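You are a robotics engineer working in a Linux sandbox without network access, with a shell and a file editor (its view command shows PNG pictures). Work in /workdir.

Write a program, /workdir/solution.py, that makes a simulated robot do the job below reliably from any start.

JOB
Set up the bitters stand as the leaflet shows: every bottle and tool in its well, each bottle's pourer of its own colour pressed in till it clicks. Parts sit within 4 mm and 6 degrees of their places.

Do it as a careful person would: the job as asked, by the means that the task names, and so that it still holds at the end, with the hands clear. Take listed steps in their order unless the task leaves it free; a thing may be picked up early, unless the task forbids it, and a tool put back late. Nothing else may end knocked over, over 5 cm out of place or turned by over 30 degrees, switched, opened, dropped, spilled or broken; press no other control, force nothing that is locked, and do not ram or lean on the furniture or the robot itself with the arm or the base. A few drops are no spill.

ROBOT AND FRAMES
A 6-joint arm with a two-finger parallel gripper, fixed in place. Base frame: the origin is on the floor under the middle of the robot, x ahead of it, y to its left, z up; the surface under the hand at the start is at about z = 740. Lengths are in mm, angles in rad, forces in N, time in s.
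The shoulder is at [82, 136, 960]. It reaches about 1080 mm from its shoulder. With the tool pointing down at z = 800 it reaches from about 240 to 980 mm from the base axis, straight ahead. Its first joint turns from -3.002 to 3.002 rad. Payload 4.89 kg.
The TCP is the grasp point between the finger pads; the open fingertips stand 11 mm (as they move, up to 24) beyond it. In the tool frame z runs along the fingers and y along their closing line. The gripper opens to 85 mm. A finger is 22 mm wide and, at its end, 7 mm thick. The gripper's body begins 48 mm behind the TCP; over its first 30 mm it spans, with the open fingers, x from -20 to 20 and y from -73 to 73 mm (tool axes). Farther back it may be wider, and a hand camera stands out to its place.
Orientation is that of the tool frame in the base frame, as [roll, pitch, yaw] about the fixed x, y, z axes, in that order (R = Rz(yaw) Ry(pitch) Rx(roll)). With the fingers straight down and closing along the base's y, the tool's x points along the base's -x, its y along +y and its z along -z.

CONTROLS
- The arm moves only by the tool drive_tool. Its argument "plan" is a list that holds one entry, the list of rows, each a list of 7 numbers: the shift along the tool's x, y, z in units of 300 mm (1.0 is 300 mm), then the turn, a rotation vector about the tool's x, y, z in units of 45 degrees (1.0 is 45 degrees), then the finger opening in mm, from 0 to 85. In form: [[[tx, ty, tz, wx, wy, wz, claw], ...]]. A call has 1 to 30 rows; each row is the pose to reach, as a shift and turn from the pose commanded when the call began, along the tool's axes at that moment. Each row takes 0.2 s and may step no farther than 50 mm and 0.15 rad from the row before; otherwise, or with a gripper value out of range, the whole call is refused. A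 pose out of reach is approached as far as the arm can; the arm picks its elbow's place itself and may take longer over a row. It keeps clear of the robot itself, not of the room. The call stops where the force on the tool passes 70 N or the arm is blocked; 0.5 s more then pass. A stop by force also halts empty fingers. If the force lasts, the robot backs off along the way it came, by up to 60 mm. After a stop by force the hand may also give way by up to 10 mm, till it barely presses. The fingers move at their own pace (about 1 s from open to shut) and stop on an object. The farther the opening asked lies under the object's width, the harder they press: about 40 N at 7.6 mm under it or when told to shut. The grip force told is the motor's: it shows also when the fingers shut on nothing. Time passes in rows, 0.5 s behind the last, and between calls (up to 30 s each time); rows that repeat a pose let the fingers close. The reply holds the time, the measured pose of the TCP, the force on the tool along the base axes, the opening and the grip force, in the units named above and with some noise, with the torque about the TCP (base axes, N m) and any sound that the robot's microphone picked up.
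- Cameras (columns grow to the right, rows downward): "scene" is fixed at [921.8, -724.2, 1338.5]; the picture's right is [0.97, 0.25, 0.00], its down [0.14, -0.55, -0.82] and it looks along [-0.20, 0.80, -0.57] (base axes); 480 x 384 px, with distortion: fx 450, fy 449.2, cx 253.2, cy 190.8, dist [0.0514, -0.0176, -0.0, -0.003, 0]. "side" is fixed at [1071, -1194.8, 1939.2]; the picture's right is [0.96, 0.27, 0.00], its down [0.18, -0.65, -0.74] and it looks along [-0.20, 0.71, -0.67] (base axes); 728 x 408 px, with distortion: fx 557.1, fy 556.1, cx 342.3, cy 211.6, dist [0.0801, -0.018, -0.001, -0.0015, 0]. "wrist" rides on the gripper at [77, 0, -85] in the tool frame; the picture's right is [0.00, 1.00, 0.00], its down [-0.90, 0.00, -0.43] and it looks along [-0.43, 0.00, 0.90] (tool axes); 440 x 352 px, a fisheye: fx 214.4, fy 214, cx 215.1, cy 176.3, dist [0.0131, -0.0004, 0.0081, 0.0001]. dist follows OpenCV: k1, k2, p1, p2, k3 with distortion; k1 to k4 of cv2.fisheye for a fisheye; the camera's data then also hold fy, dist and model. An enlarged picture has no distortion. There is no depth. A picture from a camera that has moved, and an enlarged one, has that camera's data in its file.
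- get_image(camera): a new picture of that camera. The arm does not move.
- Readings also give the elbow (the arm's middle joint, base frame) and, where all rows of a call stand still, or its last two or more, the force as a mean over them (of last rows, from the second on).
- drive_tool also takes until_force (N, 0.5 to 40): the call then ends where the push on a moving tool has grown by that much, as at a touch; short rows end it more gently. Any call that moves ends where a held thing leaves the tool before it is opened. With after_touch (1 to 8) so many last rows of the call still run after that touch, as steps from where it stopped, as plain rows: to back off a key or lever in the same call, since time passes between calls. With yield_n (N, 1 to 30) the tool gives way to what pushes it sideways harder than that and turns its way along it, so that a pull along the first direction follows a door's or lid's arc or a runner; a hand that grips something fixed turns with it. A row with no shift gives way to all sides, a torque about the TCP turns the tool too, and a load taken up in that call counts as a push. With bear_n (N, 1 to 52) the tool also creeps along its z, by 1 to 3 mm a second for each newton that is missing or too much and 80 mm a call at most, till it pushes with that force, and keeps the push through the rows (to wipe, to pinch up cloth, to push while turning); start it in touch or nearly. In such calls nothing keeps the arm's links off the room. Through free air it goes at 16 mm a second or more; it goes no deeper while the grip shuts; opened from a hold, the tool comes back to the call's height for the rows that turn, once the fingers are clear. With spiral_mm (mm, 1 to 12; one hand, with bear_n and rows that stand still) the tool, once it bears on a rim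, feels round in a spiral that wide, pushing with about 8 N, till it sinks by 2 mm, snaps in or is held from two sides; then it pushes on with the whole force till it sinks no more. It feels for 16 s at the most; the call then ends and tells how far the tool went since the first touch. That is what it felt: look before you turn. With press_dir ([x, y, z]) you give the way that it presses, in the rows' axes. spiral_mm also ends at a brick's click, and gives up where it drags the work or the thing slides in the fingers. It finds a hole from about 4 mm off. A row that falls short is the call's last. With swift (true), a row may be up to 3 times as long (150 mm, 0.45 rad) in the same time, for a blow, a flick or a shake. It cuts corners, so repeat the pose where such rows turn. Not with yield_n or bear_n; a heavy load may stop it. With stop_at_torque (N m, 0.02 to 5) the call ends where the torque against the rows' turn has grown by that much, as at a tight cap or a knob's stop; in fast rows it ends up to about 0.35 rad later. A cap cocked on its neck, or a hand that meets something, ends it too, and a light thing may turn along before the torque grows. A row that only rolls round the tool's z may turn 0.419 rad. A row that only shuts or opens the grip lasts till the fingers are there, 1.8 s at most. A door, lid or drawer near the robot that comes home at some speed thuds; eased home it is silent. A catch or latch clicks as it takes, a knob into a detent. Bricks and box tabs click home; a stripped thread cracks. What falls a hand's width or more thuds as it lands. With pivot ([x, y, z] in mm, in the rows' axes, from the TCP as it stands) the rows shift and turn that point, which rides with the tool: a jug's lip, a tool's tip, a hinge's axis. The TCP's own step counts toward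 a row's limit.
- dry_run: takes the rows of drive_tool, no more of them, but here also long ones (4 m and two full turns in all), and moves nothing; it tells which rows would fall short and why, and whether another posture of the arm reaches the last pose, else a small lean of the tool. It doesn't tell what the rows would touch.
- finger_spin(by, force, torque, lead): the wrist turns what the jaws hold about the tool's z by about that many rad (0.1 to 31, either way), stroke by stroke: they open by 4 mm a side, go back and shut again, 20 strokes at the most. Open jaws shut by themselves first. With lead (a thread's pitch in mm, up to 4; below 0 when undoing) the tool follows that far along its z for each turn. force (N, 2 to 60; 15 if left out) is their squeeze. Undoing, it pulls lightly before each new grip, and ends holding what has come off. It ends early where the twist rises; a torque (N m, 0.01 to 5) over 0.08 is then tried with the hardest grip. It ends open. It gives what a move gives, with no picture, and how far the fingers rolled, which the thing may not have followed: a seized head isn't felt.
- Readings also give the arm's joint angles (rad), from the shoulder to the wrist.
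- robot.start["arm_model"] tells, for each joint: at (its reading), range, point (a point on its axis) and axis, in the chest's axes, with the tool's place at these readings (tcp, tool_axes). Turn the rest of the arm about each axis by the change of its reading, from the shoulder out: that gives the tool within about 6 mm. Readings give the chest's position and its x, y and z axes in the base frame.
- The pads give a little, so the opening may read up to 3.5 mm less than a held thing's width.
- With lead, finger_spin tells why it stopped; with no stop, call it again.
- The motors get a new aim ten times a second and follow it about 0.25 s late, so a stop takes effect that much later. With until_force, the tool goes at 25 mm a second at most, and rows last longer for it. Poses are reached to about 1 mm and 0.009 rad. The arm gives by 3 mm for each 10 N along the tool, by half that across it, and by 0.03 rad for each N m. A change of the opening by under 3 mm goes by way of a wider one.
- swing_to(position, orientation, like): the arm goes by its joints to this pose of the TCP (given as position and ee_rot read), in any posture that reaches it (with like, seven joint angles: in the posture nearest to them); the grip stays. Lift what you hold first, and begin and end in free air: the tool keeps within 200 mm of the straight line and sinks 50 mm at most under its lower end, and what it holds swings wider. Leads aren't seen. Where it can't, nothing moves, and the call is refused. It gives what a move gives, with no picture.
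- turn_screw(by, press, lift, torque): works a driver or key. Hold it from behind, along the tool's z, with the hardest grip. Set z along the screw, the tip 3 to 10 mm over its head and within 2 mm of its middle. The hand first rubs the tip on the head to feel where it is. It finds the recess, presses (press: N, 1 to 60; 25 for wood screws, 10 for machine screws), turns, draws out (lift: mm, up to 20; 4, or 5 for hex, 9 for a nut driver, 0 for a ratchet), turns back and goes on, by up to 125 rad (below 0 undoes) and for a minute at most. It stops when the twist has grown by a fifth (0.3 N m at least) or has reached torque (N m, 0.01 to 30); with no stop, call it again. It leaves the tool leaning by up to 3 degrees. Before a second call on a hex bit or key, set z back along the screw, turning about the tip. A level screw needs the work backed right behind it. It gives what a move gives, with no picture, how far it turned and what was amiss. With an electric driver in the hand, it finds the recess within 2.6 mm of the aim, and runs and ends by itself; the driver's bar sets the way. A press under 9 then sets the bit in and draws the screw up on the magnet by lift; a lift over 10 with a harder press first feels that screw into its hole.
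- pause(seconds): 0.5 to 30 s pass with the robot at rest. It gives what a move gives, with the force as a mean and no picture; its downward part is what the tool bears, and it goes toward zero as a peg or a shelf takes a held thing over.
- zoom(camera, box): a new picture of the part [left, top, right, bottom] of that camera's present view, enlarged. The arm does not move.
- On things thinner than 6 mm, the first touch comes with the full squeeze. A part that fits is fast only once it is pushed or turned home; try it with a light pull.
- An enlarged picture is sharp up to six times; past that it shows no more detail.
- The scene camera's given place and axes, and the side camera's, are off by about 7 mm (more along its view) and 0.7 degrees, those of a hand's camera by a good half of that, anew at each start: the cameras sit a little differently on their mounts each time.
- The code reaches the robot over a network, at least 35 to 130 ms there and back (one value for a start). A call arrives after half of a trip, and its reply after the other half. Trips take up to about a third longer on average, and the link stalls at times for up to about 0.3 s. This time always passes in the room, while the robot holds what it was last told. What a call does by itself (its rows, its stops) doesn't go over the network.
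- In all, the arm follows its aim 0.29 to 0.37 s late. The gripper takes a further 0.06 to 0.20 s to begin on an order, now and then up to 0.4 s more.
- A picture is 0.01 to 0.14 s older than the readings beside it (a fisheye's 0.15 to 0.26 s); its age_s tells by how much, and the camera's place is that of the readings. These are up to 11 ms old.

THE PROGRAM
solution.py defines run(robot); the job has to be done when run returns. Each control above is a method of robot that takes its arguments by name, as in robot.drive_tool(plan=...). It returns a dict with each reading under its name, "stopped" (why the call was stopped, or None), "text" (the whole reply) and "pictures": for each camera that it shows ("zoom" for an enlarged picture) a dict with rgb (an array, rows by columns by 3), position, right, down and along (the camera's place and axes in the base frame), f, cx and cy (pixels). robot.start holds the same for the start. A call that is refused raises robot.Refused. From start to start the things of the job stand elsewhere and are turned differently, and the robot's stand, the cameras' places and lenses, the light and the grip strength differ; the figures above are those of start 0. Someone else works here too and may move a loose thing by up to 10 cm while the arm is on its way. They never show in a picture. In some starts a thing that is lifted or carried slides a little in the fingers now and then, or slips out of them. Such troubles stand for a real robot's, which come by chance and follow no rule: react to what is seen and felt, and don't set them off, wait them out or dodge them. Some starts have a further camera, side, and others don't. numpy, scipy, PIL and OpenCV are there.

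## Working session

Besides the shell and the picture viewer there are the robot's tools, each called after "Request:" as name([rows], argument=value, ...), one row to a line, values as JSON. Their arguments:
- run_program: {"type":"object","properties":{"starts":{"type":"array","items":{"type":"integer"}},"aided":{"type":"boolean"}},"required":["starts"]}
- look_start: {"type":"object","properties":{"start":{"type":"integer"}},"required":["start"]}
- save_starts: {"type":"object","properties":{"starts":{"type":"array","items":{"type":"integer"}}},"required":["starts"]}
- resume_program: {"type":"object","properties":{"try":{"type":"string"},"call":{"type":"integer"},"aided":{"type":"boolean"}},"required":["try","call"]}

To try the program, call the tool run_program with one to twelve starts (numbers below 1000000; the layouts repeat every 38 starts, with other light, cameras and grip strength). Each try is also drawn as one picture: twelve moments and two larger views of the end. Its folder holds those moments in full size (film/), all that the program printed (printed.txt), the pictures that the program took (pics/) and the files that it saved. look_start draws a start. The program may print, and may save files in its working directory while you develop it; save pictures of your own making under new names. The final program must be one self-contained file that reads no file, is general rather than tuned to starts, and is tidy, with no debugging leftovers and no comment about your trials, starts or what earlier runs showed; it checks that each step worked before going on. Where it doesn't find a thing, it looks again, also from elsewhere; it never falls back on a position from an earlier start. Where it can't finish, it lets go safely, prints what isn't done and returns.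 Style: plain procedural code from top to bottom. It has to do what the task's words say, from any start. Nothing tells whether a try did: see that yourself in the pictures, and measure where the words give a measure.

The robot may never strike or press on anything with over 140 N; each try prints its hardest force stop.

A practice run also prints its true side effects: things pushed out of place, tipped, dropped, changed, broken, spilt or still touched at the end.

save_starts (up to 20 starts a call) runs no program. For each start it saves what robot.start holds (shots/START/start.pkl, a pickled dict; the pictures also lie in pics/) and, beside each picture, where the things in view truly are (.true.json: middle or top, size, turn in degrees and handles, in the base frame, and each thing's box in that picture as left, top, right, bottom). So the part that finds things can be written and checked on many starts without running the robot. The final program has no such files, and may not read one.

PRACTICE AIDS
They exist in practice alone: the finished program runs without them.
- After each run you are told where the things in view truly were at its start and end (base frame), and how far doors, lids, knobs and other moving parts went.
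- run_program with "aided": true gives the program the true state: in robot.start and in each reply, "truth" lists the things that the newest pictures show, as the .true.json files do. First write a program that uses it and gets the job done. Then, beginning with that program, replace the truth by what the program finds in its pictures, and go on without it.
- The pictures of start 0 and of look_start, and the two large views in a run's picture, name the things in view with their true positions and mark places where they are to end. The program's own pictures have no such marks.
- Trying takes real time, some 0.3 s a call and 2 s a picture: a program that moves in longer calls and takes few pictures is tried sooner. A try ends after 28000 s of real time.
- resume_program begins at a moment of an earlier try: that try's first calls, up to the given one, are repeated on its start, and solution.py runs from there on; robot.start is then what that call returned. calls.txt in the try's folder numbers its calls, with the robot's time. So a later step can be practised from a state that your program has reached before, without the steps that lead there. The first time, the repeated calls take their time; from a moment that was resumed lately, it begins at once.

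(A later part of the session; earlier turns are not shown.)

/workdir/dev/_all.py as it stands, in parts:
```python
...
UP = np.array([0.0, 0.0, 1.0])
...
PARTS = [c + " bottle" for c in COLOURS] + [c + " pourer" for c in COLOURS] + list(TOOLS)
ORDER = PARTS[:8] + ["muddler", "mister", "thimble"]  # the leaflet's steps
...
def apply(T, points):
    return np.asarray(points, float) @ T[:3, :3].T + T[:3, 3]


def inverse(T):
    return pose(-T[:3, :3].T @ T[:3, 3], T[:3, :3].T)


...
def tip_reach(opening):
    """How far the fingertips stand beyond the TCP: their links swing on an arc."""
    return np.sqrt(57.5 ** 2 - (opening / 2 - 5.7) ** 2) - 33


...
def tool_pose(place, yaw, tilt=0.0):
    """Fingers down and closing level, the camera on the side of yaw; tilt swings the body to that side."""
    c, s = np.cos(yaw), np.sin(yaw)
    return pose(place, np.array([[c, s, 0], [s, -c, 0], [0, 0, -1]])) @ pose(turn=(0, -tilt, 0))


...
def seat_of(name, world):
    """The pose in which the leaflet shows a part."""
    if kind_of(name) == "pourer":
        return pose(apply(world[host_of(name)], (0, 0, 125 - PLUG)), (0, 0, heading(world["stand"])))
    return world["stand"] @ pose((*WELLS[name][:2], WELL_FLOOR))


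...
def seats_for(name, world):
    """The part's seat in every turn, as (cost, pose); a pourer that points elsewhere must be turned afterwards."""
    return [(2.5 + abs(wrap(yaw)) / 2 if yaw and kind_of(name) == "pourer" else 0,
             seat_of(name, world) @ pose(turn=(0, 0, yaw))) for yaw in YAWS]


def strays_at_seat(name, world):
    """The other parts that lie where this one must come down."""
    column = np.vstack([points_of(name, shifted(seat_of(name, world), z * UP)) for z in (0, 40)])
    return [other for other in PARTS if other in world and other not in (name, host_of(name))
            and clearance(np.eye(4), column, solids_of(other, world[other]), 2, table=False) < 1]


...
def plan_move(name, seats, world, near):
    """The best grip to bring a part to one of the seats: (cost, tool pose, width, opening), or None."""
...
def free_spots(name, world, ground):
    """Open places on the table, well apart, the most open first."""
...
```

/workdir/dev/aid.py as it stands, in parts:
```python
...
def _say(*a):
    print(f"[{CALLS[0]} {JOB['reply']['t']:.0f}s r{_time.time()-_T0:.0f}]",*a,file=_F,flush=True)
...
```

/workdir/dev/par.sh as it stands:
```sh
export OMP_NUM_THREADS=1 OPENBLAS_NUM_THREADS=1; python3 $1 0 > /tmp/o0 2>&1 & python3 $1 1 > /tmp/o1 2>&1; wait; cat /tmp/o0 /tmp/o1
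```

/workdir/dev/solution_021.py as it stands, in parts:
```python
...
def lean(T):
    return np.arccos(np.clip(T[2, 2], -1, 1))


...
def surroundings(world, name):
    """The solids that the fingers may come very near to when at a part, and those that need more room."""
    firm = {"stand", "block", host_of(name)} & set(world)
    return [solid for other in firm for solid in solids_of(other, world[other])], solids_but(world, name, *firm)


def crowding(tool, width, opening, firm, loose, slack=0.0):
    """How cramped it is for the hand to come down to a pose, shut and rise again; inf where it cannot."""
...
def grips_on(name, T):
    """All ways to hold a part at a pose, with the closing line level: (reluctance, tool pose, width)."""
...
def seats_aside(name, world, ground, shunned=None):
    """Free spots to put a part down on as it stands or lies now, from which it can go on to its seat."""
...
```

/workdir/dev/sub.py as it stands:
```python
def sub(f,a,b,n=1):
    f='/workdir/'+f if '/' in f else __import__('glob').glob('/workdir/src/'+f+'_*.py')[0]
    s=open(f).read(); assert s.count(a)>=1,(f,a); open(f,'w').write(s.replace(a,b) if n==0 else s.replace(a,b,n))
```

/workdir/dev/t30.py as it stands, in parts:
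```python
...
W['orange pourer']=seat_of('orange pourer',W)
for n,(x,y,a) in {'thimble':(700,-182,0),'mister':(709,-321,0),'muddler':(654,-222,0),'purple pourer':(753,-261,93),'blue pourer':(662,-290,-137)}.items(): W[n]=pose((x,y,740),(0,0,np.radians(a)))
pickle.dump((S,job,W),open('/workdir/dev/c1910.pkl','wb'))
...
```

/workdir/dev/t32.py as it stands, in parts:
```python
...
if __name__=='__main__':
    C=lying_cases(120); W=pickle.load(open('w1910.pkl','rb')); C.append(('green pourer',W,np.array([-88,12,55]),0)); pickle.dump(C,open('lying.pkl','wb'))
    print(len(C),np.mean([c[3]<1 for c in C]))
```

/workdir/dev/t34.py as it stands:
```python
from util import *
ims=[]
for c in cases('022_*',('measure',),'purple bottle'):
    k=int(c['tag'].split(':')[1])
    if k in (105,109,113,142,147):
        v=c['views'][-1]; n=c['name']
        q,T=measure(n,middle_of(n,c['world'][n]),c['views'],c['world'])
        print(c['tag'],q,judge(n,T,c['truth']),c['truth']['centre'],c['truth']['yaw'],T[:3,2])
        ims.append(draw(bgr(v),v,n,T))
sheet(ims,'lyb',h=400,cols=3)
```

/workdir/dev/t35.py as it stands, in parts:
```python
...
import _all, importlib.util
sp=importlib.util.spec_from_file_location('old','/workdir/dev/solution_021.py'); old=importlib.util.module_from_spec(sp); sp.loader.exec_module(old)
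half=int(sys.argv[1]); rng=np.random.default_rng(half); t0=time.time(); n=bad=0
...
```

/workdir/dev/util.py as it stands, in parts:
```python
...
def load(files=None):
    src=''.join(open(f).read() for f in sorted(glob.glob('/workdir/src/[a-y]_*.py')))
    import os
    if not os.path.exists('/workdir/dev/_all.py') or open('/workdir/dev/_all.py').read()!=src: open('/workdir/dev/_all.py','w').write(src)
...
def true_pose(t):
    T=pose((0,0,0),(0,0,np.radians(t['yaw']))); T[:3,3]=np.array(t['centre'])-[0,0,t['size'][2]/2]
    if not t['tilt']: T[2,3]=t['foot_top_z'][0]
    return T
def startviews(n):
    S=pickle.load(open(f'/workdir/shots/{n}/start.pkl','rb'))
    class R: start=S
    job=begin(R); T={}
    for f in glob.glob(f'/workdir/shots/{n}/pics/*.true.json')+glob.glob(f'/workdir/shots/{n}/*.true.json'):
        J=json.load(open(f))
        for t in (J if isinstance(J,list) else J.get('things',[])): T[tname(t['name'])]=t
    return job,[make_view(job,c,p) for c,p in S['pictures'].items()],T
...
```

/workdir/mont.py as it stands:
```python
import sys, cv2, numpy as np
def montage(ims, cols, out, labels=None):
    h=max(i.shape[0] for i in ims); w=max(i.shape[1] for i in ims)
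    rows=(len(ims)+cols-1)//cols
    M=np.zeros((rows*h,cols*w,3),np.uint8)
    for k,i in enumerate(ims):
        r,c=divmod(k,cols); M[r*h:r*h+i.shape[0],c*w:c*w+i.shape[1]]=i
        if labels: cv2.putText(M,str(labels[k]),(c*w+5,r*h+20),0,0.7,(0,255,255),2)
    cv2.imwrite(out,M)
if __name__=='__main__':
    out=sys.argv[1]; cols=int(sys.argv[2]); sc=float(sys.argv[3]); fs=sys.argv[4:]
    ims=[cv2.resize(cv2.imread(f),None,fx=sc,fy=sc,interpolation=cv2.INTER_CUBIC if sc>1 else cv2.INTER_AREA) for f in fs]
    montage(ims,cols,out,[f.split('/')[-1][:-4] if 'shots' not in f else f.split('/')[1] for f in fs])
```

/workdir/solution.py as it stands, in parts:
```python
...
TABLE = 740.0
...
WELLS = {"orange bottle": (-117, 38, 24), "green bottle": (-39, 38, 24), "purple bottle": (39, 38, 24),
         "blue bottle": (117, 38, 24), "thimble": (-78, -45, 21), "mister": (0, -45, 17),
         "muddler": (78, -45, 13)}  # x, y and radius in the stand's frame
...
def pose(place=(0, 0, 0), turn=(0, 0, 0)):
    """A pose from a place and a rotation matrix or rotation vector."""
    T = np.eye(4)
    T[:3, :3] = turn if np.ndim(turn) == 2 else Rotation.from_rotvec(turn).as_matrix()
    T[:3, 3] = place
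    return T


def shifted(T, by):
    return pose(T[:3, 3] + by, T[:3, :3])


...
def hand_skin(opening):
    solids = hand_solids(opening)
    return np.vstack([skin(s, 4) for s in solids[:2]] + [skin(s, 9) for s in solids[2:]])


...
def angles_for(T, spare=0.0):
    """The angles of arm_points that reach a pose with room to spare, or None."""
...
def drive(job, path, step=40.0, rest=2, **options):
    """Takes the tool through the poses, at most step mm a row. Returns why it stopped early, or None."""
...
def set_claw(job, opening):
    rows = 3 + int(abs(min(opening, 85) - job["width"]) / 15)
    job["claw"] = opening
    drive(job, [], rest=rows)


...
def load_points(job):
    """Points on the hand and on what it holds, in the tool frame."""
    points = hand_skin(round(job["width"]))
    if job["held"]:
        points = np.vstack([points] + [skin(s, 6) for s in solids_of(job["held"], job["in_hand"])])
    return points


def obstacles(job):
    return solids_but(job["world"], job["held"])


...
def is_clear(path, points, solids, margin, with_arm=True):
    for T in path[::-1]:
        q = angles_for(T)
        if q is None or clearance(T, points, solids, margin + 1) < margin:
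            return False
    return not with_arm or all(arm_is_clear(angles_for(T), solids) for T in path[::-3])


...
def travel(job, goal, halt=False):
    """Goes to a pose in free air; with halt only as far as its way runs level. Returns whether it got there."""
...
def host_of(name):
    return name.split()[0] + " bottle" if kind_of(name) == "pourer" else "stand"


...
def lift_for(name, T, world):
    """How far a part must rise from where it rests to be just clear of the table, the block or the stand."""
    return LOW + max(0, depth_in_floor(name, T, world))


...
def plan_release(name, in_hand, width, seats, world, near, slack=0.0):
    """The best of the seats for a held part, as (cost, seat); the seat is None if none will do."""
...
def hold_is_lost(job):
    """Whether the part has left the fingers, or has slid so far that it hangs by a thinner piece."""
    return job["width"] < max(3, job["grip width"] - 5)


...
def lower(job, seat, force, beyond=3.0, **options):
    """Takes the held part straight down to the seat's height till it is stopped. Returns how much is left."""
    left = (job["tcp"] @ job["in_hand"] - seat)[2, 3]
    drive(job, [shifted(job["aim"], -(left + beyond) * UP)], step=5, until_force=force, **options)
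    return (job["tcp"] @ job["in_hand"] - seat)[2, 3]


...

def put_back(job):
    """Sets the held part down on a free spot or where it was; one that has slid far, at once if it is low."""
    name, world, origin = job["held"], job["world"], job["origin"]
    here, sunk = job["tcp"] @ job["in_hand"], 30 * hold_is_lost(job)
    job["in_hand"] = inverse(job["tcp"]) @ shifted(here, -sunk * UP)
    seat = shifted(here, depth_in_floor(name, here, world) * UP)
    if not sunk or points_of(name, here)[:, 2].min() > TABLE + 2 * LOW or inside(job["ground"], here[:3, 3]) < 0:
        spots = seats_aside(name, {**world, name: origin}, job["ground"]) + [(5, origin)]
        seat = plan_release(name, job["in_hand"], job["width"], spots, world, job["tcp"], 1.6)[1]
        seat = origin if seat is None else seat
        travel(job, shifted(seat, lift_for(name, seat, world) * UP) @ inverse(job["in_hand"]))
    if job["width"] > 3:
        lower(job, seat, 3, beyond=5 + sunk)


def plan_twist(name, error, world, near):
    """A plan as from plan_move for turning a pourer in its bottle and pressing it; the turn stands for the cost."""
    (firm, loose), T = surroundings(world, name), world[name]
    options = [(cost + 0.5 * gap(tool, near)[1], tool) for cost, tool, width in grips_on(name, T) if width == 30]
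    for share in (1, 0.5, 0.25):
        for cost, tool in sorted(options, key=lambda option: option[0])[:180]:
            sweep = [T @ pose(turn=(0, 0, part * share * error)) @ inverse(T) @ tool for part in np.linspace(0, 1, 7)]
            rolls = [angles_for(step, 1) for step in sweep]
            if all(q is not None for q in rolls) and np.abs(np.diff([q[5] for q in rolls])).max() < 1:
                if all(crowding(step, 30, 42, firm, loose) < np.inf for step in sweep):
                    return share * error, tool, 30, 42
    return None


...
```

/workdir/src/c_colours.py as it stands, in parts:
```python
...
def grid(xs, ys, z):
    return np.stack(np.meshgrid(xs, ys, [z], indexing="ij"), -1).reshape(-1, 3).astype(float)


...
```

```bash
cd /workdir/dev && python3 - <<'E'
from sub import sub
sub('c','''    for other in set(world) - {name}:
        own =''','''    for other in set(world) - {name, *PARTS[4:8]}:
        own =''')
sub('c','''inside another thing, other than in a well, hole or neck."""''','''inside a larger thing, other than in a well, hole or neck."""''')
E
python3 t34.py; cat > t36.py <<'E'
from util import *
from collections import Counter
half=int(sys.argv[1]); C=Counter()
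for s in range(half,38,2):
    job,views,T=startviews(s)
    if len([n for n in T if n in PARTS or n in('stand','block','leaflet')])<14:
        ds=[d for d in glob.glob('/workdir/runs/0[12]*/log.pkl') if int(d.split('start')[1].split('/')[0])%38==s and '023_' not in d]
        if not ds: print(s,'no truth'); continue
        W=dict([e for e in pickle.load(open(ds[0],'rb')) if len(e['world'])>=13][0]['world'])
    else:
        W={n:true_pose(t) for n,t in T.items() if n in PARTS or n in('stand','block','leaflet')}
    g=[X[:3,3] for n,X in W.items() if n!='leaflet']+list(apply(W['stand'],grid((-155,155),(-80,80),0))); ground=ConvexHull(np.array(g)[:,:2]).equations
    near=tool_pose((600,0,1000),np.pi); o=[]
    for n in ORDER:
        if n in W and strays_at_seat(n,W): o.append(f'{n} BLOCKED {strays_at_seat(n,W)}')
        if n in W and 'pourer' in n:
            t0=time.time(); p=plan_move(n,seats_for(n,W),W,near)
            if p:
                passing=23.5-apply(inverse(W[n])@p[1],tip_reach(p[2])*UP)[2]; o.append(f'z{W[n][2,3]-740:.0f} w{p[2]} p{passing:.0f} c{p[0]:.1f} t{time.time()-t0:.0f}'); near=p[1]
                C[round(W[n][2,3]-740)>4,p[2],round(passing/3)*3]+=1
            else: o.append('NONE')
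            if n=='orange pourer': o.append(f'[{len(free_spots(n,W,ground))} spots]')
        W[n]=seat_of(n,W)
    print(s,*o,sep=' | ',flush=True)
print(C)
E
bash par.sh t36.py
```

```text
1910:105 0.6430303030303031 (array([-1.22, -1.52,  9.55]), np.float64(29.387481151303206), 0) [378.0, 93.0, 763.0] -133.0 [-0.59  0.64 -0.49]
1910:109 0.7318215613382899 (array([ 1.79, -1.28,  1.11]), np.float64(4.768835817646874), 0) [378.0, 93.0, 763.0] -133.0 [-0.7   0.71 -0.08]
1910:113 0.7227225130890051 (array([-0.02, -0.78,  0.64]), np.float64(2.8506295103390755), 0) [378.0, 93.0, 763.0] -133.0 [-0.73  0.69 -0.05]
1910:142 0.7915625 (array([ 2.08, -0.17, -3.94]), np.float64(-8.561903384354608), 0) [354.0, 69.0, 763.0] -135.0 [-0.72  0.68  0.15]
1910:147 0.7414981273408239 (array([ 2.16, -1.76, -0.03]), np.float64(0.2682327458807663), 0) [354.0, 69.0, 763.0] -135.0 [-0.71  0.71 -0.  ]
0 | z0 w30 p15 c1.1 t1 | [5 spots] | z0 w30 p15 c1.1 t1 | z-0 w30 p15 c1.2 t1 | z0 w30 p15 c1.2 t1
2 | z0 w30 p14 c3.1 t2 | [5 spots] | NONE | z0 w30 p15 c1.1 t0 | z9 w9 p-18 c7.0 t2
4 | z-0 w30 p15 c2.3 t1 | [5 spots] | z-0 w30 p15 c1.0 t1 | z-0 w30 p15 c1.2 t1 | NONE
6 | z0 w30 p15 c1.3 t1 | [5 spots] | z0 w30 p15 c1.8 t1 | z0 w30 p15 c1.4 t1 | z0 w30 p15 c1.3 t1
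8 | z0 w30 p15 c1.0 t1 | [5 spots] | z9 w30 p3 c3.0 t2 | z-0 w30 p15 c1.0 t1 | z0 w30 p14 c3.3 t1
10 | z0 w30 p15 c1.4 t1 | [5 spots] | z0 w30 p15 c1.2 t1 | z0 w30 p15 c1.7 t1 | z-0 w30 p8 c2.0 t1
12 | z0 w30 p15 c1.1 t1 | [5 spots] | z0 w30 p15 c1.0 t1 | z0 w30 p15 c1.0 t1 | z0 w30 p15 c1.5 t1
14 | z9 w30 p3 c3.1 t2 | [5 spots] | z0 w30 p15 c1.3 t1 | z0 w30 p15 c1.0 t1 | z9 w30 p3 c2.9 t2
16 | z0 w30 p15 c1.3 t1 | [5 spots] | z0 w30 p15 c1.3 t1 | z-0 w30 p15 c1.5 t1 | z0 w30 p15 c1.6 t1
18 | z0 w30 p15 c1.1 t1 | [5 spots] | z0 w30 p15 c1.1 t1 | z0 w30 p15 c1.1 t1 | z0 w30 p15 c1.6 t1
20 | z9 w30 p3 c3.0 t2 | [5 spots] | z0 w30 p15 c1.1 t1 | z0 w30 p15 c1.1 t1 | z0 w30 p15 c1.0 t1
22 | z0 w30 p15 c1.0 t1 | [5 spots] | z0 w30 p15 c1.1 t1 | z0 w30 p15 c1.0 t1 | z0 w30 p15 c1.1 t1
24 | z0 w30 p15 c1.3 t1 | [5 spots] | z0 w30 p15 c1.0 t1 | z0 w30 p15 c1.5 t1 | NONE
26 | z0 w30 p15 c1.0 t1 | [5 spots] | z0 w30 p15 c1.0 t1 | z0 w30 p15 c3.0 t2 | z0 w30 p15 c1.2 t1
28 | z0 w30 p15 c1.0 t1 | [5 spots] | z0 w30 p15 c1.1 t1 | z0 w30 p15 c1.0 t1 | z0 w30 p15 c1.5 t1
30 | z-0 w30 p15 c1.0 t1 | [5 spots] | z9 w30 p3 c2.9 t2 | z0 w30 p15 c1.3 t1 | z9 w30 p3 c2.9 t2
32 | z0 w30 p15 c1.2 t1 | [5 spots] | z0 w30 p15 c1.5 t1 | z0 w30 p15 c1.5 t1 | z0 w30 p15 c2.0 t1
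34 | z0 w30 p15 c1.2 t1 | [5 spots] | z0 w30 p15 c1.2 t1 | z0 w30 p15 c1.0 t1 | z0 w30 p15 c1.2 t1
36 | z0 w30 p15 c1.4 t1 | [5 spots] | z0 w30 p15 c1.0 t1 | z0 w30 p15 c1.5 t1 | z9 w30 p3 c2.9 t2
Counter({(False, 30, 15): 64, (True, 30, 3): 7, (True, 9, -18): 1, (False, 30, 9): 1})
1 | z0 w30 p15 c1.6 t1 | [5 spots] | z0 w30 p15 c1.8 t1 | z0 w30 p15 c1.4 t1 | z0 w30 p15 c1.5 t1
3 | z-0 w30 p15 c1.4 t1 | [5 spots] | z9 w30 p3 c3.1 t2 | z0 w30 p15 c1.3 t1 | z0 w30 p14 c2.2 t1
5 | z0 w30 p15 c1.5 t1 | [5 spots] | z0 w30 p15 c1.3 t1 | z0 w30 p15 c1.5 t1 | z0 w30 p15 c1.2 t1
7 | z0 w30 p15 c1.2 t1 | [5 spots] | z0 w30 p15 c1.1 t1 | NONE | z9 w30 p3 c2.9 t2
9 | z0 w30 p15 c1.0 t1 | [5 spots] | z0 w30 p14 c3.6 t3 | z0 w30 p15 c1.3 t1 | z0 w30 p15 c1.0 t1
11 | z0 w30 p15 c1.0 t1 | [5 spots] | z-0 w30 p15 c1.3 t1 | z0 w30 p15 c1.5 t1 | z0 w30 p15 c1.0 t1
13 | z0 w30 p14 c2.0 t1 | [5 spots] | z-18 w30 p3 c2.5 t1 | z0 w30 p15 c1.3 t1 | z0 w30 p15 c1.3 t1
15 | z0 w30 p15 c1.1 t1 | [5 spots] | z0 w30 p15 c1.7 t1 | z-0 w30 p15 c1.2 t1 | z6 w30 p5 c7.5 t1
17 | z0 w30 p15 c1.7 t1 | [5 spots] | z0 w30 p15 c1.1 t1 | NONE | z14 w9 p-19 c8.9 t0
19 | z-0 w30 p15 c1.3 t1 | [5 spots] | z-0 w30 p15 c1.0 t1 | z9 w30 p3 c3.2 t2 | z0 w30 p15 c1.0 t1
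21 | z0 w30 p15 c1.2 t1 | [5 spots] | z0 w30 p15 c1.0 t1 | z-0 w30 p15 c1.0 t1 | z9 w30 p3 c2.9 t2
23 | z0 w30 p15 c1.1 t0 | [5 spots] | NONE | z0 w30 p15 c1.0 t0 | z9 w30 p3 c2.9 t2
25 | z0 w30 p15 c1.0 t1 | [5 spots] | z0 w30 p14 c2.6 t1 | z0 w30 p15 c1.4 t1 | z0 w30 p15 c1.5 t1
27 | z0 w30 p14 c2.9 t1 | [5 spots] | z9 w30 p3 c3.1 t2 | z0 w30 p15 c1.5 t1 | z0 w30 p15 c1.0 t1
29 | z0 w30 p15 c1.4 t1 | [5 spots] | z0 w30 p15 c1.1 t1 | z0 w30 p15 c1.0 t1 | z0 w30 p15 c1.2 t1
31 | z0 w30 p15 c2.2 t1 | [5 spots] | z0 w30 p15 c1.2 t1 | z0 w30 p15 c1.0 t1 | z0 w30 p15 c1.3 t1
33 | z0 w30 p15 c0.9 t1 | [5 spots] | z0 w30 p15 c3.4 t4 | z0 w30 p15 c1.7 t1 | z0 w30 p15 c0.9 t1
35 | z0 w30 p15 c1.0 t1 | [5 spots] | z0 w30 p15 c1.3 t1 | z0 w30 p15 c1.4 t1 | z0 w30 p15 c1.3 t0
37 | z0 w30 p15 c1.4 t1 | [5 spots] | z-2 w9 p-18 c15.6 t7 | z0 w30 p15 c1.4 t0 | z9 w30 p3 c2.9 t2
Counter({(False, 30, 15): 62, (True, 30, 3): 7, (False, 30, 3): 1, (True, 30, 6): 1, (True, 9, -18): 1, (False, 9, -18): 1})
```

```bash
cd /workdir/dev && cat > t37.py <<'E'
from util import *
import importlib.util
sp=importlib.util.spec_from_file_location('old','/workdir/dev/solution_021.py'); old=importlib.util.module_from_spec(sp); sp.loader.exec_module(old)
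half=int(sys.argv[1]); near=tool_pose((600,0,1000),np.pi)
def world_of(s):
    job,views,T=startviews(s)
    if len([n for n in T if n in PARTS or n in('stand','block','leaflet')])<14:
        ds=[d for d in glob.glob('/workdir/runs/0[12]*/log.pkl') if int(d.split('start')[1].split('/')[0])%38==s and '023_' not in d]
        return 'log',dict([e for e in pickle.load(open(ds[0],'rb')) if len(e['world'])>=13][0]['world']),T
    return 'true',{n:true_pose(t) for n,t in T.items() if n in PARTS or n in('stand','block','leaflet')},T
for s,name in [(2,'green pourer'),(4,'blue pourer'),(24,'blue pourer'),(7,'purple pourer'),(17,'purple pourer'),(23,'green pourer')][half::2]:
    src,W,T=world_of(s)
    g=[X[:3,3] for n,X in W.items() if n!='leaflet']+list(apply(W['stand'],grid((-155,155),(-80,80),0))); ground=ConvexHull(np.array(g)[:,:2]).equations
    for n in ORDER[:ORDER.index(name)]: W[n]=seat_of(n,W)
    p=plan_move(name,seats_aside(name,W,ground),W,near)
    print(s,src,name,'lean',np.degrees(lean(W[name])).round(),'true tilt',T.get(name,{}).get('tilt'),'old direct',old.plan_move(name,seats_for(name,W),W,near) is not None,'aside',p and (round(p[0],1),p[2]),flush=True)
C=pickle.load(open('lying.pkl','rb')); R=[]
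for name,W,p,d in C[half::2]:
    T=W[name]; firm,loose=surroundings(W,name)
    G=[(c,t,w) for c,t,w in grips_on(name,T) if np.pi-lean(t)<1.15]
    ok=next((w for c,t,w in sorted(G,key=lambda g:g[0]) if crowding(t,w,w+6,firm,loose)<np.inf),0); R.append(ok)
print({w:R.count(w) for w in set(R)},'last',R[-1])
if half==0:
    name,W,p,d=C[-1]; t0=time.time()
    ground=ConvexHull(np.array([(354,67),(444,268),(306,140),(750,-14),(813,-141),(753,-261),(709,-321),(654,-222)]+list(apply(W['stand'],grid((-155,155),(-80,80),0))[:,:2]))).equations
    A=seats_aside(name,W,ground); p=plan_move(name,A,W,near); print(len(A),p and (p[0],p[2],p[3],180-np.degrees(lean(p[1]))),time.time()-t0)
E
bash par.sh t37.py
```

```text
2 log green pourer lean 76.0 true tilt 90 old direct False aside (np.float64(5.5), 12)
24 log blue pourer lean 88.0 true tilt 90 old direct False aside (np.float64(6.1), 12)
17 log purple pourer lean 89.0 true tilt 90 old direct False aside (np.float64(4.2), 30)
{0: 5, 9: 4, 12: 23, 17: 5, 30: 24} last 12
22 (np.float64(9.097054394436126), 12, 30, np.float64(42.986873211470964)) 28.990166425704956
4 log blue pourer lean 80.0 true tilt 90 old direct False aside (np.float64(1.3), 30)
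7 log purple pourer lean 86.0 true tilt 90 old direct False aside (np.float64(6.0), 12)
23 log green pourer lean 85.0 true tilt 90 old direct False aside (np.float64(1.8), 30)
{0: 5, 9: 2, 12: 19, 17: 8, 30: 26} last 12
```

```bash
cd /workdir/dev && python3 - <<'E'
import glob
f=glob.glob('/workdir/src/g_*.py')[0]; s=open(f).read()
a=s.index('def put_back(job):'); b=s.index('def plan_twist(')
s=s[:a]+'''def put_back(job):
    """Sets the held part down on a free spot, or else where it was, or else on whatever is under it."""
    name, world, origin = job["held"], job["world"], job["origin"]
    sunk = 30 * hold_is_lost(job)  # the most that it may hang lower than was last seen
    job["in_hand"] = inverse(job["tcp"]) @ shifted(job["tcp"] @ job["in_hand"], -sunk * UP)
    spots = seats_aside(name, {**world, name: origin}, job["ground"]) + [(5, origin)]
    seat = plan_release(name, job["in_hand"], job["width"], spots, world, job["tcp"], 1.6)[1]
    seat = origin if seat is None else seat
    travel(job, shifted(seat, lift_for(name, seat, world) * UP) @ inverse(job["in_hand"]))
    if job["width"] > 3:
        lower(job, seat, 3, beyond=5 + sunk)


'''+s[b:]
open(f,'w').write(s)
E
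cat > drop2.py <<'E'

# ---- development only: lets pourers slide and fall to practise the recovery
_carry=carry; _DROP={}
def carry(job,seats,depth):
    if not _DROP:
        rng=np.random.default_rng(int(abs(job['world']['stand'][0,3])*1000)); _DROP['rng']=rng
        a,b=rng.permutation(4)[:2]; _DROP['todo']={PARTS[4+a]:'slide',PARTS[4+b]:'stand'}
    n,rng=job['held'],_DROP['rng']
    if n in _DROP['todo'] and job['width']>25 and depth and lean(job['origin'])<0.1:
        how=_DROP['todo'].pop(n); W=job['world']
        seat=plan_release(n,job['in_hand'],job['width'],seats(),W,job['tcp'],1.6)[1]
        if how=='slide' and job['origin'][2,3]<TABLE+3:
            _say('SLIDING',n)
            drive(job,[shifted(job['aim'],-11*UP)],rest=2); set_claw(job,job['width']+12)
            drive(job,[shifted(job['aim'],rng.uniform(26,36)*UP)],rest=2); set_claw(job,0)
            drive(job,[shifted(job['aim'],12*UP)],rest=2)
        elif how=='stand' and seat is not None:
            side=apply(W['stand'],(WELLS[host_of(n)][0]+rng.choice([-1,1])*rng.uniform(25,40),rng.uniform(-5,20),0))
            for z in range(60,170,10):
                goal=pose(side+z*UP,seat[:3,:3])@inverse(job['in_hand'])
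                if angles_for(goal) is not None and is_clear([goal],np.vstack([load_points(job),hand_skin(44)]),obstacles(job),7) and travel(job,goal): break
            _say('LETTING FALL',n,apply(inverse(W['stand']),(job['tcp']@job['in_hand'])[:3,3]).round())
            set_claw(job,job['width']+12); job['robot'].pause(seconds=1); set_claw(job,0)
    return _carry(job,seats,depth)
E
cd .. && cat src/[a-y]_*.py dev/drop2.py dev/aid.py > solution.py && python3 -c "import ast;ast.parse(open('solution.py').read())"
```

```text
(no output)
```

Request:
run_program(starts=[2014,2016,2021,2024,2028,2031,2038,2044], aided=true)

```text
start 2014: the program ran to its end; ended at 1226 s after 485 calls; force stops 0; side effects: none; picture: runs/024_start2014/film.png
truly, at the start (base frame, mm): bitters stand middle [784.0, 81.0, 760.0], turned -43.0 degrees; small orange bottle middle [557.0, 107.0, 802.0], turned 179.0 degrees; small green bottle middle [545.0, 211.0, 802.0], turned -42.0 degrees; small purple bottle middle [625.0, 57.0, 802.0], turned -42.0 degrees; small blue bottle middle [472.0, 158.0, 802.0], turned -156.0 degrees; thimble measure middle [818.0, -175.0, 778.0], turned 54.0 degrees; citrus mister middle [959.0, -207.0, 791.0], turned -46.0 degrees; wooden muddler middle [847.0, -242.0, 808.0], turned 142.0 degrees; orange pourer middle [769.0, -134.0, 773.0], turned 13.0 degrees; green pourer middle [908.0, -163.0, 773.0], turned -78.0 degrees; purple pourer middle [908.0, -56.0, 759.0], turned 157.0 degrees; blue pourer middle [898.0, -293.0, 773.0], turned -132.0 degrees
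truly, at the end (base frame, mm): bitters stand middle [784.0, 81.0, 760.0], turned -43.0 degrees; small orange bottle middle [725.0, 188.0, 810.0], turned -176.0 degrees; small green bottle middle [782.0, 137.0, 810.0], turned -40.0 degrees; small purple bottle middle [838.0, 82.0, 810.0], turned -131.0 degrees; small blue bottle middle [894.0, 28.0, 810.0], turned -154.0 degrees; thimble measure middle [696.0, 102.0, 786.0], turned 71.0 degrees; citrus mister middle [753.0, 49.0, 799.0], turned -14.0 degrees; wooden muddler middle [810.0, -5.0, 816.0], turned 158.0 degrees; orange pourer middle [725.0, 188.0, 889.0], turned -43.0 degrees; green pourer middle [782.0, 137.0, 889.0], turned -43.0 degrees; purple pourer middle [838.0, 82.0, 889.0], turned -43.0 degrees; blue pourer middle [894.0, 28.0, 889.0], turned -43.0 degrees; bitters leaflet middle [1021.0, 123.0, 873.0], turned -45.0 degrees; pourer block middle [990.0, -106.0, 753.0], turned -45.0 degrees
Done: all parts are in their places.
calls 485 pictures 157 real 2196

start 2016: the program ran to its end; ended at 902 s after 363 calls; force stops 0; side effects: none; picture: runs/024_start2016/film.png
truly, at the start (base frame, mm): bitters stand middle [785.0, -14.0, 760.0], turned -45.0 degrees; small orange bottle middle [515.0, -14.0, 802.0], turned 65.0 degrees; small green bottle middle [641.0, 143.0, 802.0], turned -173.0 degrees; small purple bottle middle [744.0, 237.0, 802.0], turned 174.0 degrees; small blue bottle middle [531.0, 87.0, 802.0], turned 52.0 degrees; thimble measure middle [693.0, -141.0, 778.0], turned -74.0 degrees; citrus mister middle [905.0, -269.0, 791.0], turned -73.0 degrees; wooden muddler middle [863.0, -297.0, 808.0], turned 135.0 degrees; orange pourer middle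 [889.0, -341.0, 773.0], turned -58.0 degrees; green pourer middle [961.0, -75.0, 755.0], turned 176.0 degrees; purple pourer middle [762.0, -236.0, 773.0], turned 50.0 degrees; blue pourer middle [1037.0, -190.0, 782.0], turned -58.0 degrees
truly, at the end (base frame, mm): bitters stand middle [785.0, -14.0, 760.0], turned -45.0 degrees; small orange bottle middle [730.0, 96.0, 810.0], turned 80.0 degrees; small green bottle middle [784.0, 41.0, 810.0], turned 172.0 degrees; small purple bottle middle [840.0, -14.0, 810.0], turned 159.0 degrees; small blue bottle middle [895.0, -70.0, 810.0], turned 52.0 degrees; thimble measure middle [698.0, 9.0, 786.0], turned -74.0 degrees; citrus mister middle [754.0, -46.0, 799.0], turned -73.0 degrees; wooden muddler middle [808.0, -102.0, 816.0], turned 135.0 degrees; orange pourer middle [730.0, 96.0, 889.0], turned -45.0 degrees; green pourer middle [784.0, 41.0, 889.0], turned -46.0 degrees; purple pourer middle [840.0, -14.0, 889.0], turned -45.0 degrees; blue pourer middle [895.0, -70.0, 889.0], turned -43.0 degrees; bitters leaflet middle [1034.0, 48.0, 873.0], turned -44.0 degrees; pourer block middle [989.0, -179.0, 753.0], turned -58.0 degrees
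Done: all parts are in their places.
calls 363 pictures 120 real 1748

start 2021: the program ran to its end; ended at 1019 s after 419 calls; force stops 0; side effects: none; picture: runs/024_start2021/film.png
truly, at the start (base frame, mm): bitters stand middle [611.0, -32.0, 760.0], turned -46.0 degrees; small orange bottle middle [534.0, -159.0, 802.0], turned -179.0 degrees; small green bottle middle [413.0, 174.0, 802.0], turned -170.0 degrees; small purple bottle middle [452.0, -60.0, 802.0], turned -156.0 degrees; small blue bottle middle [532.0, 185.0, 802.0], turned 77.0 degrees; thimble measure middle [621.0, -228.0, 778.0], turned 98.0 degrees; citrus mister middle [738.0, -233.0, 791.0], turned 133.0 degrees; wooden muddler middle [793.0, -294.0, 808.0], turned 107.0 degrees; orange pourer middle [701.0, -292.0, 773.0], turned -40.0 degrees; green pourer middle [940.0, -208.0, 773.0], turned 140.0 degrees; purple pourer middle [772.0, -61.0, 755.0], turned -142.0 degrees; blue pourer middle [885.0, -185.0, 782.0], turned -49.0 degrees; pourer block middle [836.0, -182.0, 753.0], turned -49.0 degrees
truly, at the end (base frame, mm): bitters stand middle [611.0, -32.0, 760.0], turned -46.0 degrees; small orange bottle middle [558.0, 80.0, 810.0], turned -151.0 degrees; small green bottle middle [612.0, 22.0, 810.0], turned 174.0 degrees; small purple bottle middle [665.0, -32.0, 810.0], turned -143.0 degrees; small blue bottle middle [721.0, -90.0, 810.0], turned 60.0 degrees; thimble measure middle [526.0, -7.0, 786.0], turned 106.0 degrees; citrus mister middle [579.0, -63.0, 799.0], turned 146.0 degrees; wooden muddler middle [633.0, -120.0, 816.0], turned 106.0 degrees; orange pourer middle [558.0, 80.0, 889.0], turned -45.0 degrees; green pourer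 middle [612.0, 22.0, 889.0], turned -48.0 degrees; purple pourer middle [665.0, -32.0, 889.0], turned -47.0 degrees; blue pourer middle [721.0, -90.0, 889.0], turned -46.0 degrees; pourer block middle [836.0, -182.0, 753.0], turned -49.0 degrees; bitters leaflet middle [890.0, 47.0, 873.0], turned -44.0 degrees
Done: all parts are in their places.
calls 419 pictures 134 real 1900

start 2024: the program ran to its end; ended at 949 s after 387 calls; force stops 0; side effects: none; picture: runs/024_start2024/film.png
truly, at the start (base frame, mm): bitters stand middle [544.0, -49.0, 760.0], turned 137.0 degrees; small orange bottle middle [354.0, 67.0, 802.0], turned -21.0 degrees; small green bottle middle [444.0, 268.0, 802.0], turned -140.0 degrees; small purple bottle middle [306.0, 140.0, 802.0], turned -105.0 degrees; small blue bottle middle [561.0, 135.0, 802.0], turned 62.0 degrees; thimble measure middle [700.0, -182.0, 778.0], turned 136.0 degrees; citrus mister middle [709.0, -321.0, 791.0], turned 123.0 degrees; wooden muddler middle [654.0, -222.0, 808.0], turned 111.0 degrees; orange pourer middle [708.0, 22.0, 773.0], turned -139.0 degrees; green pourer middle [750.0, -14.0, 773.0], turned 137.0 degrees; purple pourer middle [753.0, -261.0, 773.0], turned 93.0 degrees; blue pourer middle [662.0, -290.0, 773.0], turned -137.0 degrees; bitters leaflet middle [834.0, 110.0, 873.0], turned -45.0 degrees; green coupling middle [782.0, 383.0, 749.0], turned 136.0 degrees; yellow coupling middle [711.0, 445.0, 749.0], turned 136.0 degrees; brown coupling middle [756.0, 424.0, 749.0], turned 136.0 degrees
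truly, at the end (base frame, mm): bitters stand middle [544.0, -49.0, 760.0], turned 137.0 degrees; small orange bottle middle [603.0, -157.0, 810.0], turned -34.0 degrees; small green bottle middle [546.0, -105.0, 810.0], turned -167.0 degrees; small purple bottle middle [491.0, -50.0, 810.0], turned -103.0 degrees; small blue bottle middle [433.0, 3.0, 810.0], turned 64.0 degrees; thimble measure middle [631.0, -71.0, 786.0], turned 138.0 degrees; citrus mister middle [575.0, -16.0, 799.0], turned 139.0 degrees; wooden muddler middle [519.0, 37.0, 816.0], turned 128.0 degrees; orange pourer middle [603.0, -157.0, 889.0], turned 135.0 degrees; green pourer middle [546.0, -105.0, 889.0], turned 136.0 degrees; purple pourer middle [491.0, -50.0, 889.0], turned 136.0 degrees; blue pourer middle [433.0, 3.0, 889.0], turned 137.0 degrees; bitters leaflet middle [834.0, 110.0, 873.0], turned -45.0 degrees; pourer block middle [813.0, -141.0, 753.0], turned -45.0 degrees
Done: all parts are in their places.
calls 387 pictures 120 real 1749

start 2028: the program ran to its end; ended at 937 s after 389 calls; force stops 0; side effects: none; picture: runs/024_start2028/film.png
truly, at the start (base frame, mm): bitters stand middle [617.0, 15.0, 760.0], turned -42.0 degrees; small orange bottle middle [477.0, 189.0, 802.0], turned 88.0 degrees; small green bottle middle [384.0, 253.0, 802.0], turned 82.0 degrees; small purple bottle middle [385.0, 39.0, 802.0], turned 153.0 degrees; small blue bottle middle [539.0, 308.0, 802.0], turned 79.0 degrees; thimble measure middle [744.0, -234.0, 778.0], turned -104.0 degrees; citrus mister middle [509.0, -122.0, 791.0], turned -107.0 degrees; wooden muddler middle [661.0, -254.0, 808.0], turned 140.0 degrees; orange pourer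 middle [775.0, -153.0, 782.0], turned -42.0 degrees; green pourer middle [711.0, -299.0, 773.0], turned -20.0 degrees; purple pourer middle [577.0, -141.0, 773.0], turned 179.0 degrees; blue pourer middle [873.0, -148.0, 782.0], turned -42.0 degrees; pourer block middle [824.0, -151.0, 753.0], turned -42.0 degrees
truly, at the end (base frame, mm): bitters stand middle [617.0, 15.0, 760.0], turned -42.0 degrees; small orange bottle middle [558.0, 122.0, 810.0], turned 76.0 degrees; small green bottle middle [615.0, 70.0, 810.0], turned 85.0 degrees; small purple bottle middle [672.0, 18.0, 810.0], turned 156.0 degrees; small blue bottle middle [728.0, -34.0, 810.0], turned 66.0 degrees; thimble measure middle [530.0, 35.0, 786.0], turned -102.0 degrees; citrus mister middle [586.0, -17.0, 799.0], turned -105.0 degrees; wooden muddler middle [644.0, -71.0, 816.0], turned 158.0 degrees; orange pourer middle [558.0, 122.0, 889.0], turned -43.0 degrees; green pourer middle [615.0, 70.0, 889.0], turned -42.0 degrees; purple pourer middle [672.0, 18.0, 889.0], turned -43.0 degrees; blue pourer middle [728.0, -34.0, 889.0], turned -42.0 degrees; bitters leaflet middle [844.0, 87.0, 873.0], turned -45.0 degrees; pourer block middle [825.0, -151.0, 753.0], turned -42.0 degrees; green coupling middle [782.0, 383.0, 749.0], turned 136.0 degrees; syrup pump unit middle [948.0, 353.0, 794.0], turned -135.0 degrees
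Done: all parts are in their places.
calls 389 pictures 125 real 1773

start 2031: the program ran to its end; ended at 1115 s after 417 calls; force stops 0; side effects: none; picture: runs/024_start2031/film.png
truly, at the start (base frame, mm): bitters stand middle [655.0, -13.0, 760.0], turned -46.0 degrees; small orange bottle middle [674.0, 214.0, 802.0], turned 60.0 degrees; small green bottle middle [545.0, 220.0, 802.0], turned 88.0 degrees; small purple bottle middle [494.0, -68.0, 802.0], turned 78.0 degrees; small blue bottle middle [380.0, 120.0, 802.0], turned 58.0 degrees; thimble measure middle [633.0, -268.0, 778.0], turned 83.0 degrees; citrus mister middle [582.0, -209.0, 791.0], turned 5.0 degrees; wooden muddler middle [711.0, -304.0, 808.0], turned 151.0 degrees; orange pourer middle [788.0, -283.0, 773.0], turned 126.0 degrees; green pourer middle [641.0, -186.0, 773.0], turned 71.0 degrees; purple pourer middle [692.0, -257.0, 755.0], turned 118.0 degrees; blue pourer middle [784.0, -227.0, 755.0], turned 12.0 degrees; bitters leaflet middle [884.0, 51.0, 873.0], turned -44.0 degrees
truly, at the end (base frame, mm): bitters stand middle [655.0, -13.0, 760.0], turned -46.0 degrees; small orange bottle middle [600.0, 97.0, 810.0], turned 59.0 degrees; small green bottle middle [655.0, 43.0, 810.0], turned 87.0 degrees; small purple bottle middle [708.0, -15.0, 810.0], turned 91.0 degrees; small blue bottle middle [763.0, -71.0, 810.0], turned 58.0 degrees; thimble measure middle [569.0, 11.0, 786.0], turned 97.0 degrees; citrus mister middle [623.0, -45.0, 799.0], turned 19.0 degrees; wooden muddler middle [677.0, -100.0, 816.0], turned 150.0 degrees; orange pourer middle [600.0, 97.0, 889.0], turned -46.0 degrees; green pourer middle [655.0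, 43.0, 889.0], turned -46.0 degrees; purple pourer middle [708.0, -15.0, 889.0], turned -47.0 degrees; blue pourer middle [763.0, -71.0, 889.0], turned -45.0 degrees; bitters leaflet middle [884.0, 51.0, 873.0], turned -44.0 degrees; pourer block middle [846.0, -170.0, 753.0], turned -46.0 degrees
Done: all parts are in their places.
calls 417 pictures 134 real 2062

start 2038: the program ran to its end; ended at 1046 s after 455 calls; force stops 0; side effects: none; picture: runs/024_start2038/film.png
truly, at the start (base frame, mm): bitters stand middle [713.0, 128.0, 760.0], turned -46.0 degrees; small orange bottle middle [715.0, 424.0, 802.0], turned -83.0 degrees; small green bottle middle [514.0, 116.0, 802.0], turned 174.0 degrees; small purple bottle middle [454.0, 175.0, 802.0], turned 104.0 degrees; small blue bottle middle [718.0, 314.0, 802.0], turned -24.0 degrees; thimble measure middle [582.0, 54.0, 778.0], turned -126.0 degrees; citrus mister middle [825.0, -225.0, 791.0], turned 135.0 degrees; wooden muddler middle [735.0, -155.0, 808.0], turned 138.0 degrees; orange pourer middle [616.0, -3.0, 773.0], turned -58.0 degrees; green pourer middle [812.0, -100.0, 773.0], turned -155.0 degrees; purple pourer middle [893.0, -133.0, 773.0], turned -66.0 degrees; blue pourer middle [779.0, -43.0, 755.0], turned -72.0 degrees
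truly, at the end (base frame, mm): bitters stand middle [713.0, 128.0, 760.0], turned -46.0 degrees; small orange bottle middle [657.0, 238.0, 810.0], turned -93.0 degrees; small green bottle middle [713.0, 182.0, 810.0], turned 173.0 degrees; small purple bottle middle [766.0, 128.0, 810.0], turned 101.0 degrees; small blue bottle middle [821.0, 71.0, 810.0], turned -23.0 degrees; thimble measure middle [626.0, 152.0, 786.0], turned -126.0 degrees; citrus mister middle [682.0, 98.0, 799.0], turned 164.0 degrees; wooden muddler middle [735.0, 42.0, 816.0], turned 153.0 degrees; orange pourer middle [657.0, 238.0, 889.0], turned -45.0 degrees; green pourer middle [713.0, 182.0, 889.0], turned -45.0 degrees; purple pourer middle [766.0, 128.0, 889.0], turned -45.0 degrees; blue pourer middle [821.0, 71.0, 889.0], turned -45.0 degrees; bitters leaflet middle [963.0, 192.0, 873.0], turned -44.0 degrees; pourer block middle [919.0, -35.0, 753.0], turned -45.0 degrees
Done: all parts are in their places.
calls 455 pictures 137 real 1991

start 2044: the program ran to its end; ended at 878 s after 382 calls; force stops 0; side effects: none; picture: runs/024_start2044/film.png
truly, at the start (base frame, mm): bitters stand middle [608.0, 92.0, 760.0], turned -45.0 degrees; small orange bottle middle [421.0, 334.0, 802.0], turned 108.0 degrees; small green bottle middle [636.0, 334.0, 802.0], turned -82.0 degrees; small purple bottle middle [528.0, 304.0, 802.0], turned -130.0 degrees; small blue bottle middle [351.0, 265.0, 802.0], turned -62.0 degrees; thimble measure middle [554.0, -55.0, 778.0], turned 146.0 degrees; citrus mister middle [741.0, -180.0, 791.0], turned 40.0 degrees; wooden muddler middle [627.0, -89.0, 808.0], turned 120.0 degrees; orange pourer middle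 [449.0, 23.0, 773.0], turned 114.0 degrees; green pourer middle [796.0, -38.0, 782.0], turned -39.0 degrees; purple pourer middle [609.0, -153.0, 773.0], turned 178.0 degrees; blue pourer middle [850.0, -82.0, 782.0], turned -39.0 degrees; bitters leaflet middle [836.0, 161.0, 873.0], turned -46.0 degrees
truly, at the end (base frame, mm): bitters stand middle [608.0, 92.0, 760.0], turned -45.0 degrees; small orange bottle middle [552.0, 200.0, 810.0], turned 108.0 degrees; small green bottle middle [607.0, 147.0, 810.0], turned -82.0 degrees; small purple bottle middle [663.0, 90.0, 810.0], turned -131.0 degrees; small blue bottle middle [717.0, 35.0, 810.0], turned -77.0 degrees; thimble measure middle [522.0, 115.0, 786.0], turned 147.0 degrees; citrus mister middle [577.0, 61.0, 799.0], turned 70.0 degrees; wooden muddler middle [632.0, 5.0, 816.0], turned 135.0 degrees; orange pourer middle [552.0, 200.0, 889.0], turned -44.0 degrees; green pourer middle [607.0, 147.0, 889.0], turned -47.0 degrees; purple pourer middle [663.0, 90.0, 889.0], turned -46.0 degrees; blue pourer middle [717.0, 35.0, 889.0], turned -46.0 degrees; bitters leaflet middle [836.0, 161.0, 873.0], turned -46.0 degrees; pourer block middle [801.0, -87.0, 753.0], turned -39.0 degrees
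Done: all parts are in their places.
calls 382 pictures 125 real 1713
```

```bash
cd /workdir && for d in runs/024_*; do echo "== $d"; grep -n -E "SLIDING|LETTING|left the tool|put_back|make_room|twist_and|search_elsewhere|Traceback|REFUSED|grip False|confirm_seated .* False|grip > .*pourer" $d/trace.txt | sed -e 's/^[0-9]*://; s/ r[0-9]*\]/]/; s/ pourer/P/; s/stopped in row [0-9]*: the held thing //' | cut -c1-110; done
```

```text
== runs/024_start2014
[137 284s] grip > orangeP cost 1.2 w30 open 48 tilt 0
[144 302s] SLIDING orangeP
[149 310s] put_back > 
[179 396s] grip > orangeP cost 1.1 w30 open 48 tilt 26
[207 464s] grip > orangeP cost 4.8 w30 open 48 tilt 34
[214 495s] grip False w47.7 tcp err [  2.2   0.2 156.5]
[243 561s] grip > orangeP cost 4.9 w30 open 48 tilt 52
[264 635s] confirm_seated orangeP False
[264 635s] twist_and_press > orangeP
[269 641s] grip > orangeP cost 0.1 w30 open 42 tilt 0
[292 690s] grip > greenP cost 0.9 w30 open 48 tilt 0
[329 847s] grip > purpleP cost 8.3 w30 open 48 tilt 9
[348 918s] confirm_seated purpleP False
[348 918s] twist_and_press > purpleP
[353 924s] grip > purpleP cost -1.6 w30 open 42 tilt 0
[370 955s] grip > blueP cost 1.1 w30 open 48 tilt 0
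== runs/024_start2016
[125 272s] grip > orangeP cost 1.5 w30 open 48 tilt 9
[161 411s] grip > greenP cost 6.2 w12 open 30 tilt 1
[188 501s] grip > greenP cost 4.7 w30 open 48 tilt 52
[215 580s] grip > purpleP cost 1.2 w30 open 48 tilt 0
[252 671s] grip > blueP cost 7.3 w9 open 27 tilt 26
== runs/024_start2021
[126 261s] grip > orangeP cost 1.0 w30 open 48 tilt 0
[149 328s] grip > greenP cost 1.3 w30 open 48 tilt 0
[188 463s] grip > purpleP cost 4.6 w12 open 30 tilt 9
[218 566s] grip > purpleP cost 4.7 w30 open 48 tilt 52
[252 664s] grip > blueP cost 2.8 w30 open 48 tilt 0
[259 696s] LETTING FALL blueP [156.  17.  61.]
[281 743s] grip > blueP cost 2.7 w30 open 48 tilt 9
[371 927s] grip False w57.9 tcp err [  1.3   1.2 108. ]
== runs/024_start2024
[129 285s] grip > orangeP cost 1.0 w30 open 48 tilt 0
[137 319s] LETTING FALL orangeP [-79.  20. 131.]
[160 375s] grip > orangeP cost 8.7 w9 open 27 tilt 0
[181 420s] grip > greenP cost 0.9 w30 open 48 tilt 0
[187 436s] SLIDING greenP
[192 444s] put_back > 
[216 507s] grip > greenP cost 0.9 w30 open 48 tilt 0
[241 572s] grip > purpleP cost 1.0 w30 open 48 tilt 0
[274 659s] grip > blueP cost 1.7 w30 open 48 tilt 0
== runs/024_start2028
[120 269s] grip > orangeP cost 2.9 w30 open 48 tilt 0
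[147 340s] grip > greenP cost 1.0 w30 open 48 tilt 0
[157 392s] LETTING FALL greenP [-70.  12. 139.]
[182 456s] grip > greenP cost 7.9 w9 open 20 tilt 0
[209 508s] grip > purpleP cost 1.6 w30 open 48 tilt 0
[216 527s] SLIDING purpleP
[221 535s] put_back > 
[244 609s] grip > purpleP cost 1.2 w30 open 48 tilt 0
[274 700s] grip > blueP cost 2.8 w30 open 48 tilt 0
== runs/024_start2031
[130 276s] grip > orangeP cost 1.3 w30 open 48 tilt 0
[160 357s] grip > greenP cost 1.2 w30 open 48 tilt 0
[195 457s] grip > purpleP cost 3.5 w30 open 41 tilt 26
[229 579s] grip > purpleP cost 4.5 w30 open 48 tilt 52
[270 729s] grip > blueP cost 6.1 w12 open 30 tilt 1
[279 782s]    ~ left the tool; the command [] [606.9 -85.2 850.5] [0.6, -0.1, 0.2] w 0.0
[307 857s] grip > blueP cost 3.8 w30 open 48 tilt 34
== runs/024_start2038
[135 270s] grip > orangeP cost 0.9 w30 open 48 tilt 0
[145 309s] LETTING FALL orangeP [-145.    5.  141.]
[168 357s] grip > orangeP cost 1.4 w30 open 48 tilt 0
[195 404s] grip > greenP cost 1.1 w30 open 48 tilt 0
[224 476s] grip > purpleP cost 0.9 w30 open 48 tilt 0
[231 494s] SLIDING purpleP
[236 502s] put_back > 
[258 555s] grip > purpleP cost 0.9 w30 open 48 tilt 0
[292 662s] grip > blueP cost 5.3 w12 open 30 tilt 0
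[319 758s] grip > blueP cost 7.5 w30 open 48 tilt 52
[341 840s] confirm_seated blueP False
[341 840s] twist_and_press > blueP
[346 846s] grip > blueP cost 0.3 w30 open 42 tilt 0
== runs/024_start2044
[134 287s] grip > orangeP cost 1.4 w30 open 48 tilt 0
[162 358s] grip > greenP cost 2.9 w30 open 48 tilt 0
[172 401s] LETTING FALL greenP [-76.  10. 119.]
[199 470s] grip > greenP cost 7.3 w9 open 20 tilt 0
[222 522s] grip > purpleP cost 1.1 w30 open 48 tilt 0
[255 601s] grip > blueP cost 2.9 w30 open 48 tilt 0
[331 777s] grip False w57.9 tcp err [ -0.6  -0.1 107.2]
```

```bash
cd /workdir && grep -h "fit_held.*pourer" runs/024_*/trace.txt | awk '{print $6}' | sort -n | awk '{a[NR]=$1} END{print NR, a[1],a[2],a[3],a[4],a[5],a[6],a[int(NR/4)],a[int(NR/2)]}'; grep -h -c "snap" runs/024_*/trace.txt; grep -h "touch\|stopped" runs/024_*/trace.txt | python3 -c "
import sys,re
m=0
for l in sys.stdin:
    g=re.findall(r'\[([-\d., ]+)\] w',l)
    if g: m=max(m,sum(float(x)**2 for x in g[0].split(','))**.5)
print('largest force at a stop',m)"
```

```text
88 0.83 0.91 0.91 0.91 0.91 0.92 0.94 0.96
4
4
4
4
4
4
4
4
largest force at a stop 2.9017236257093817
```

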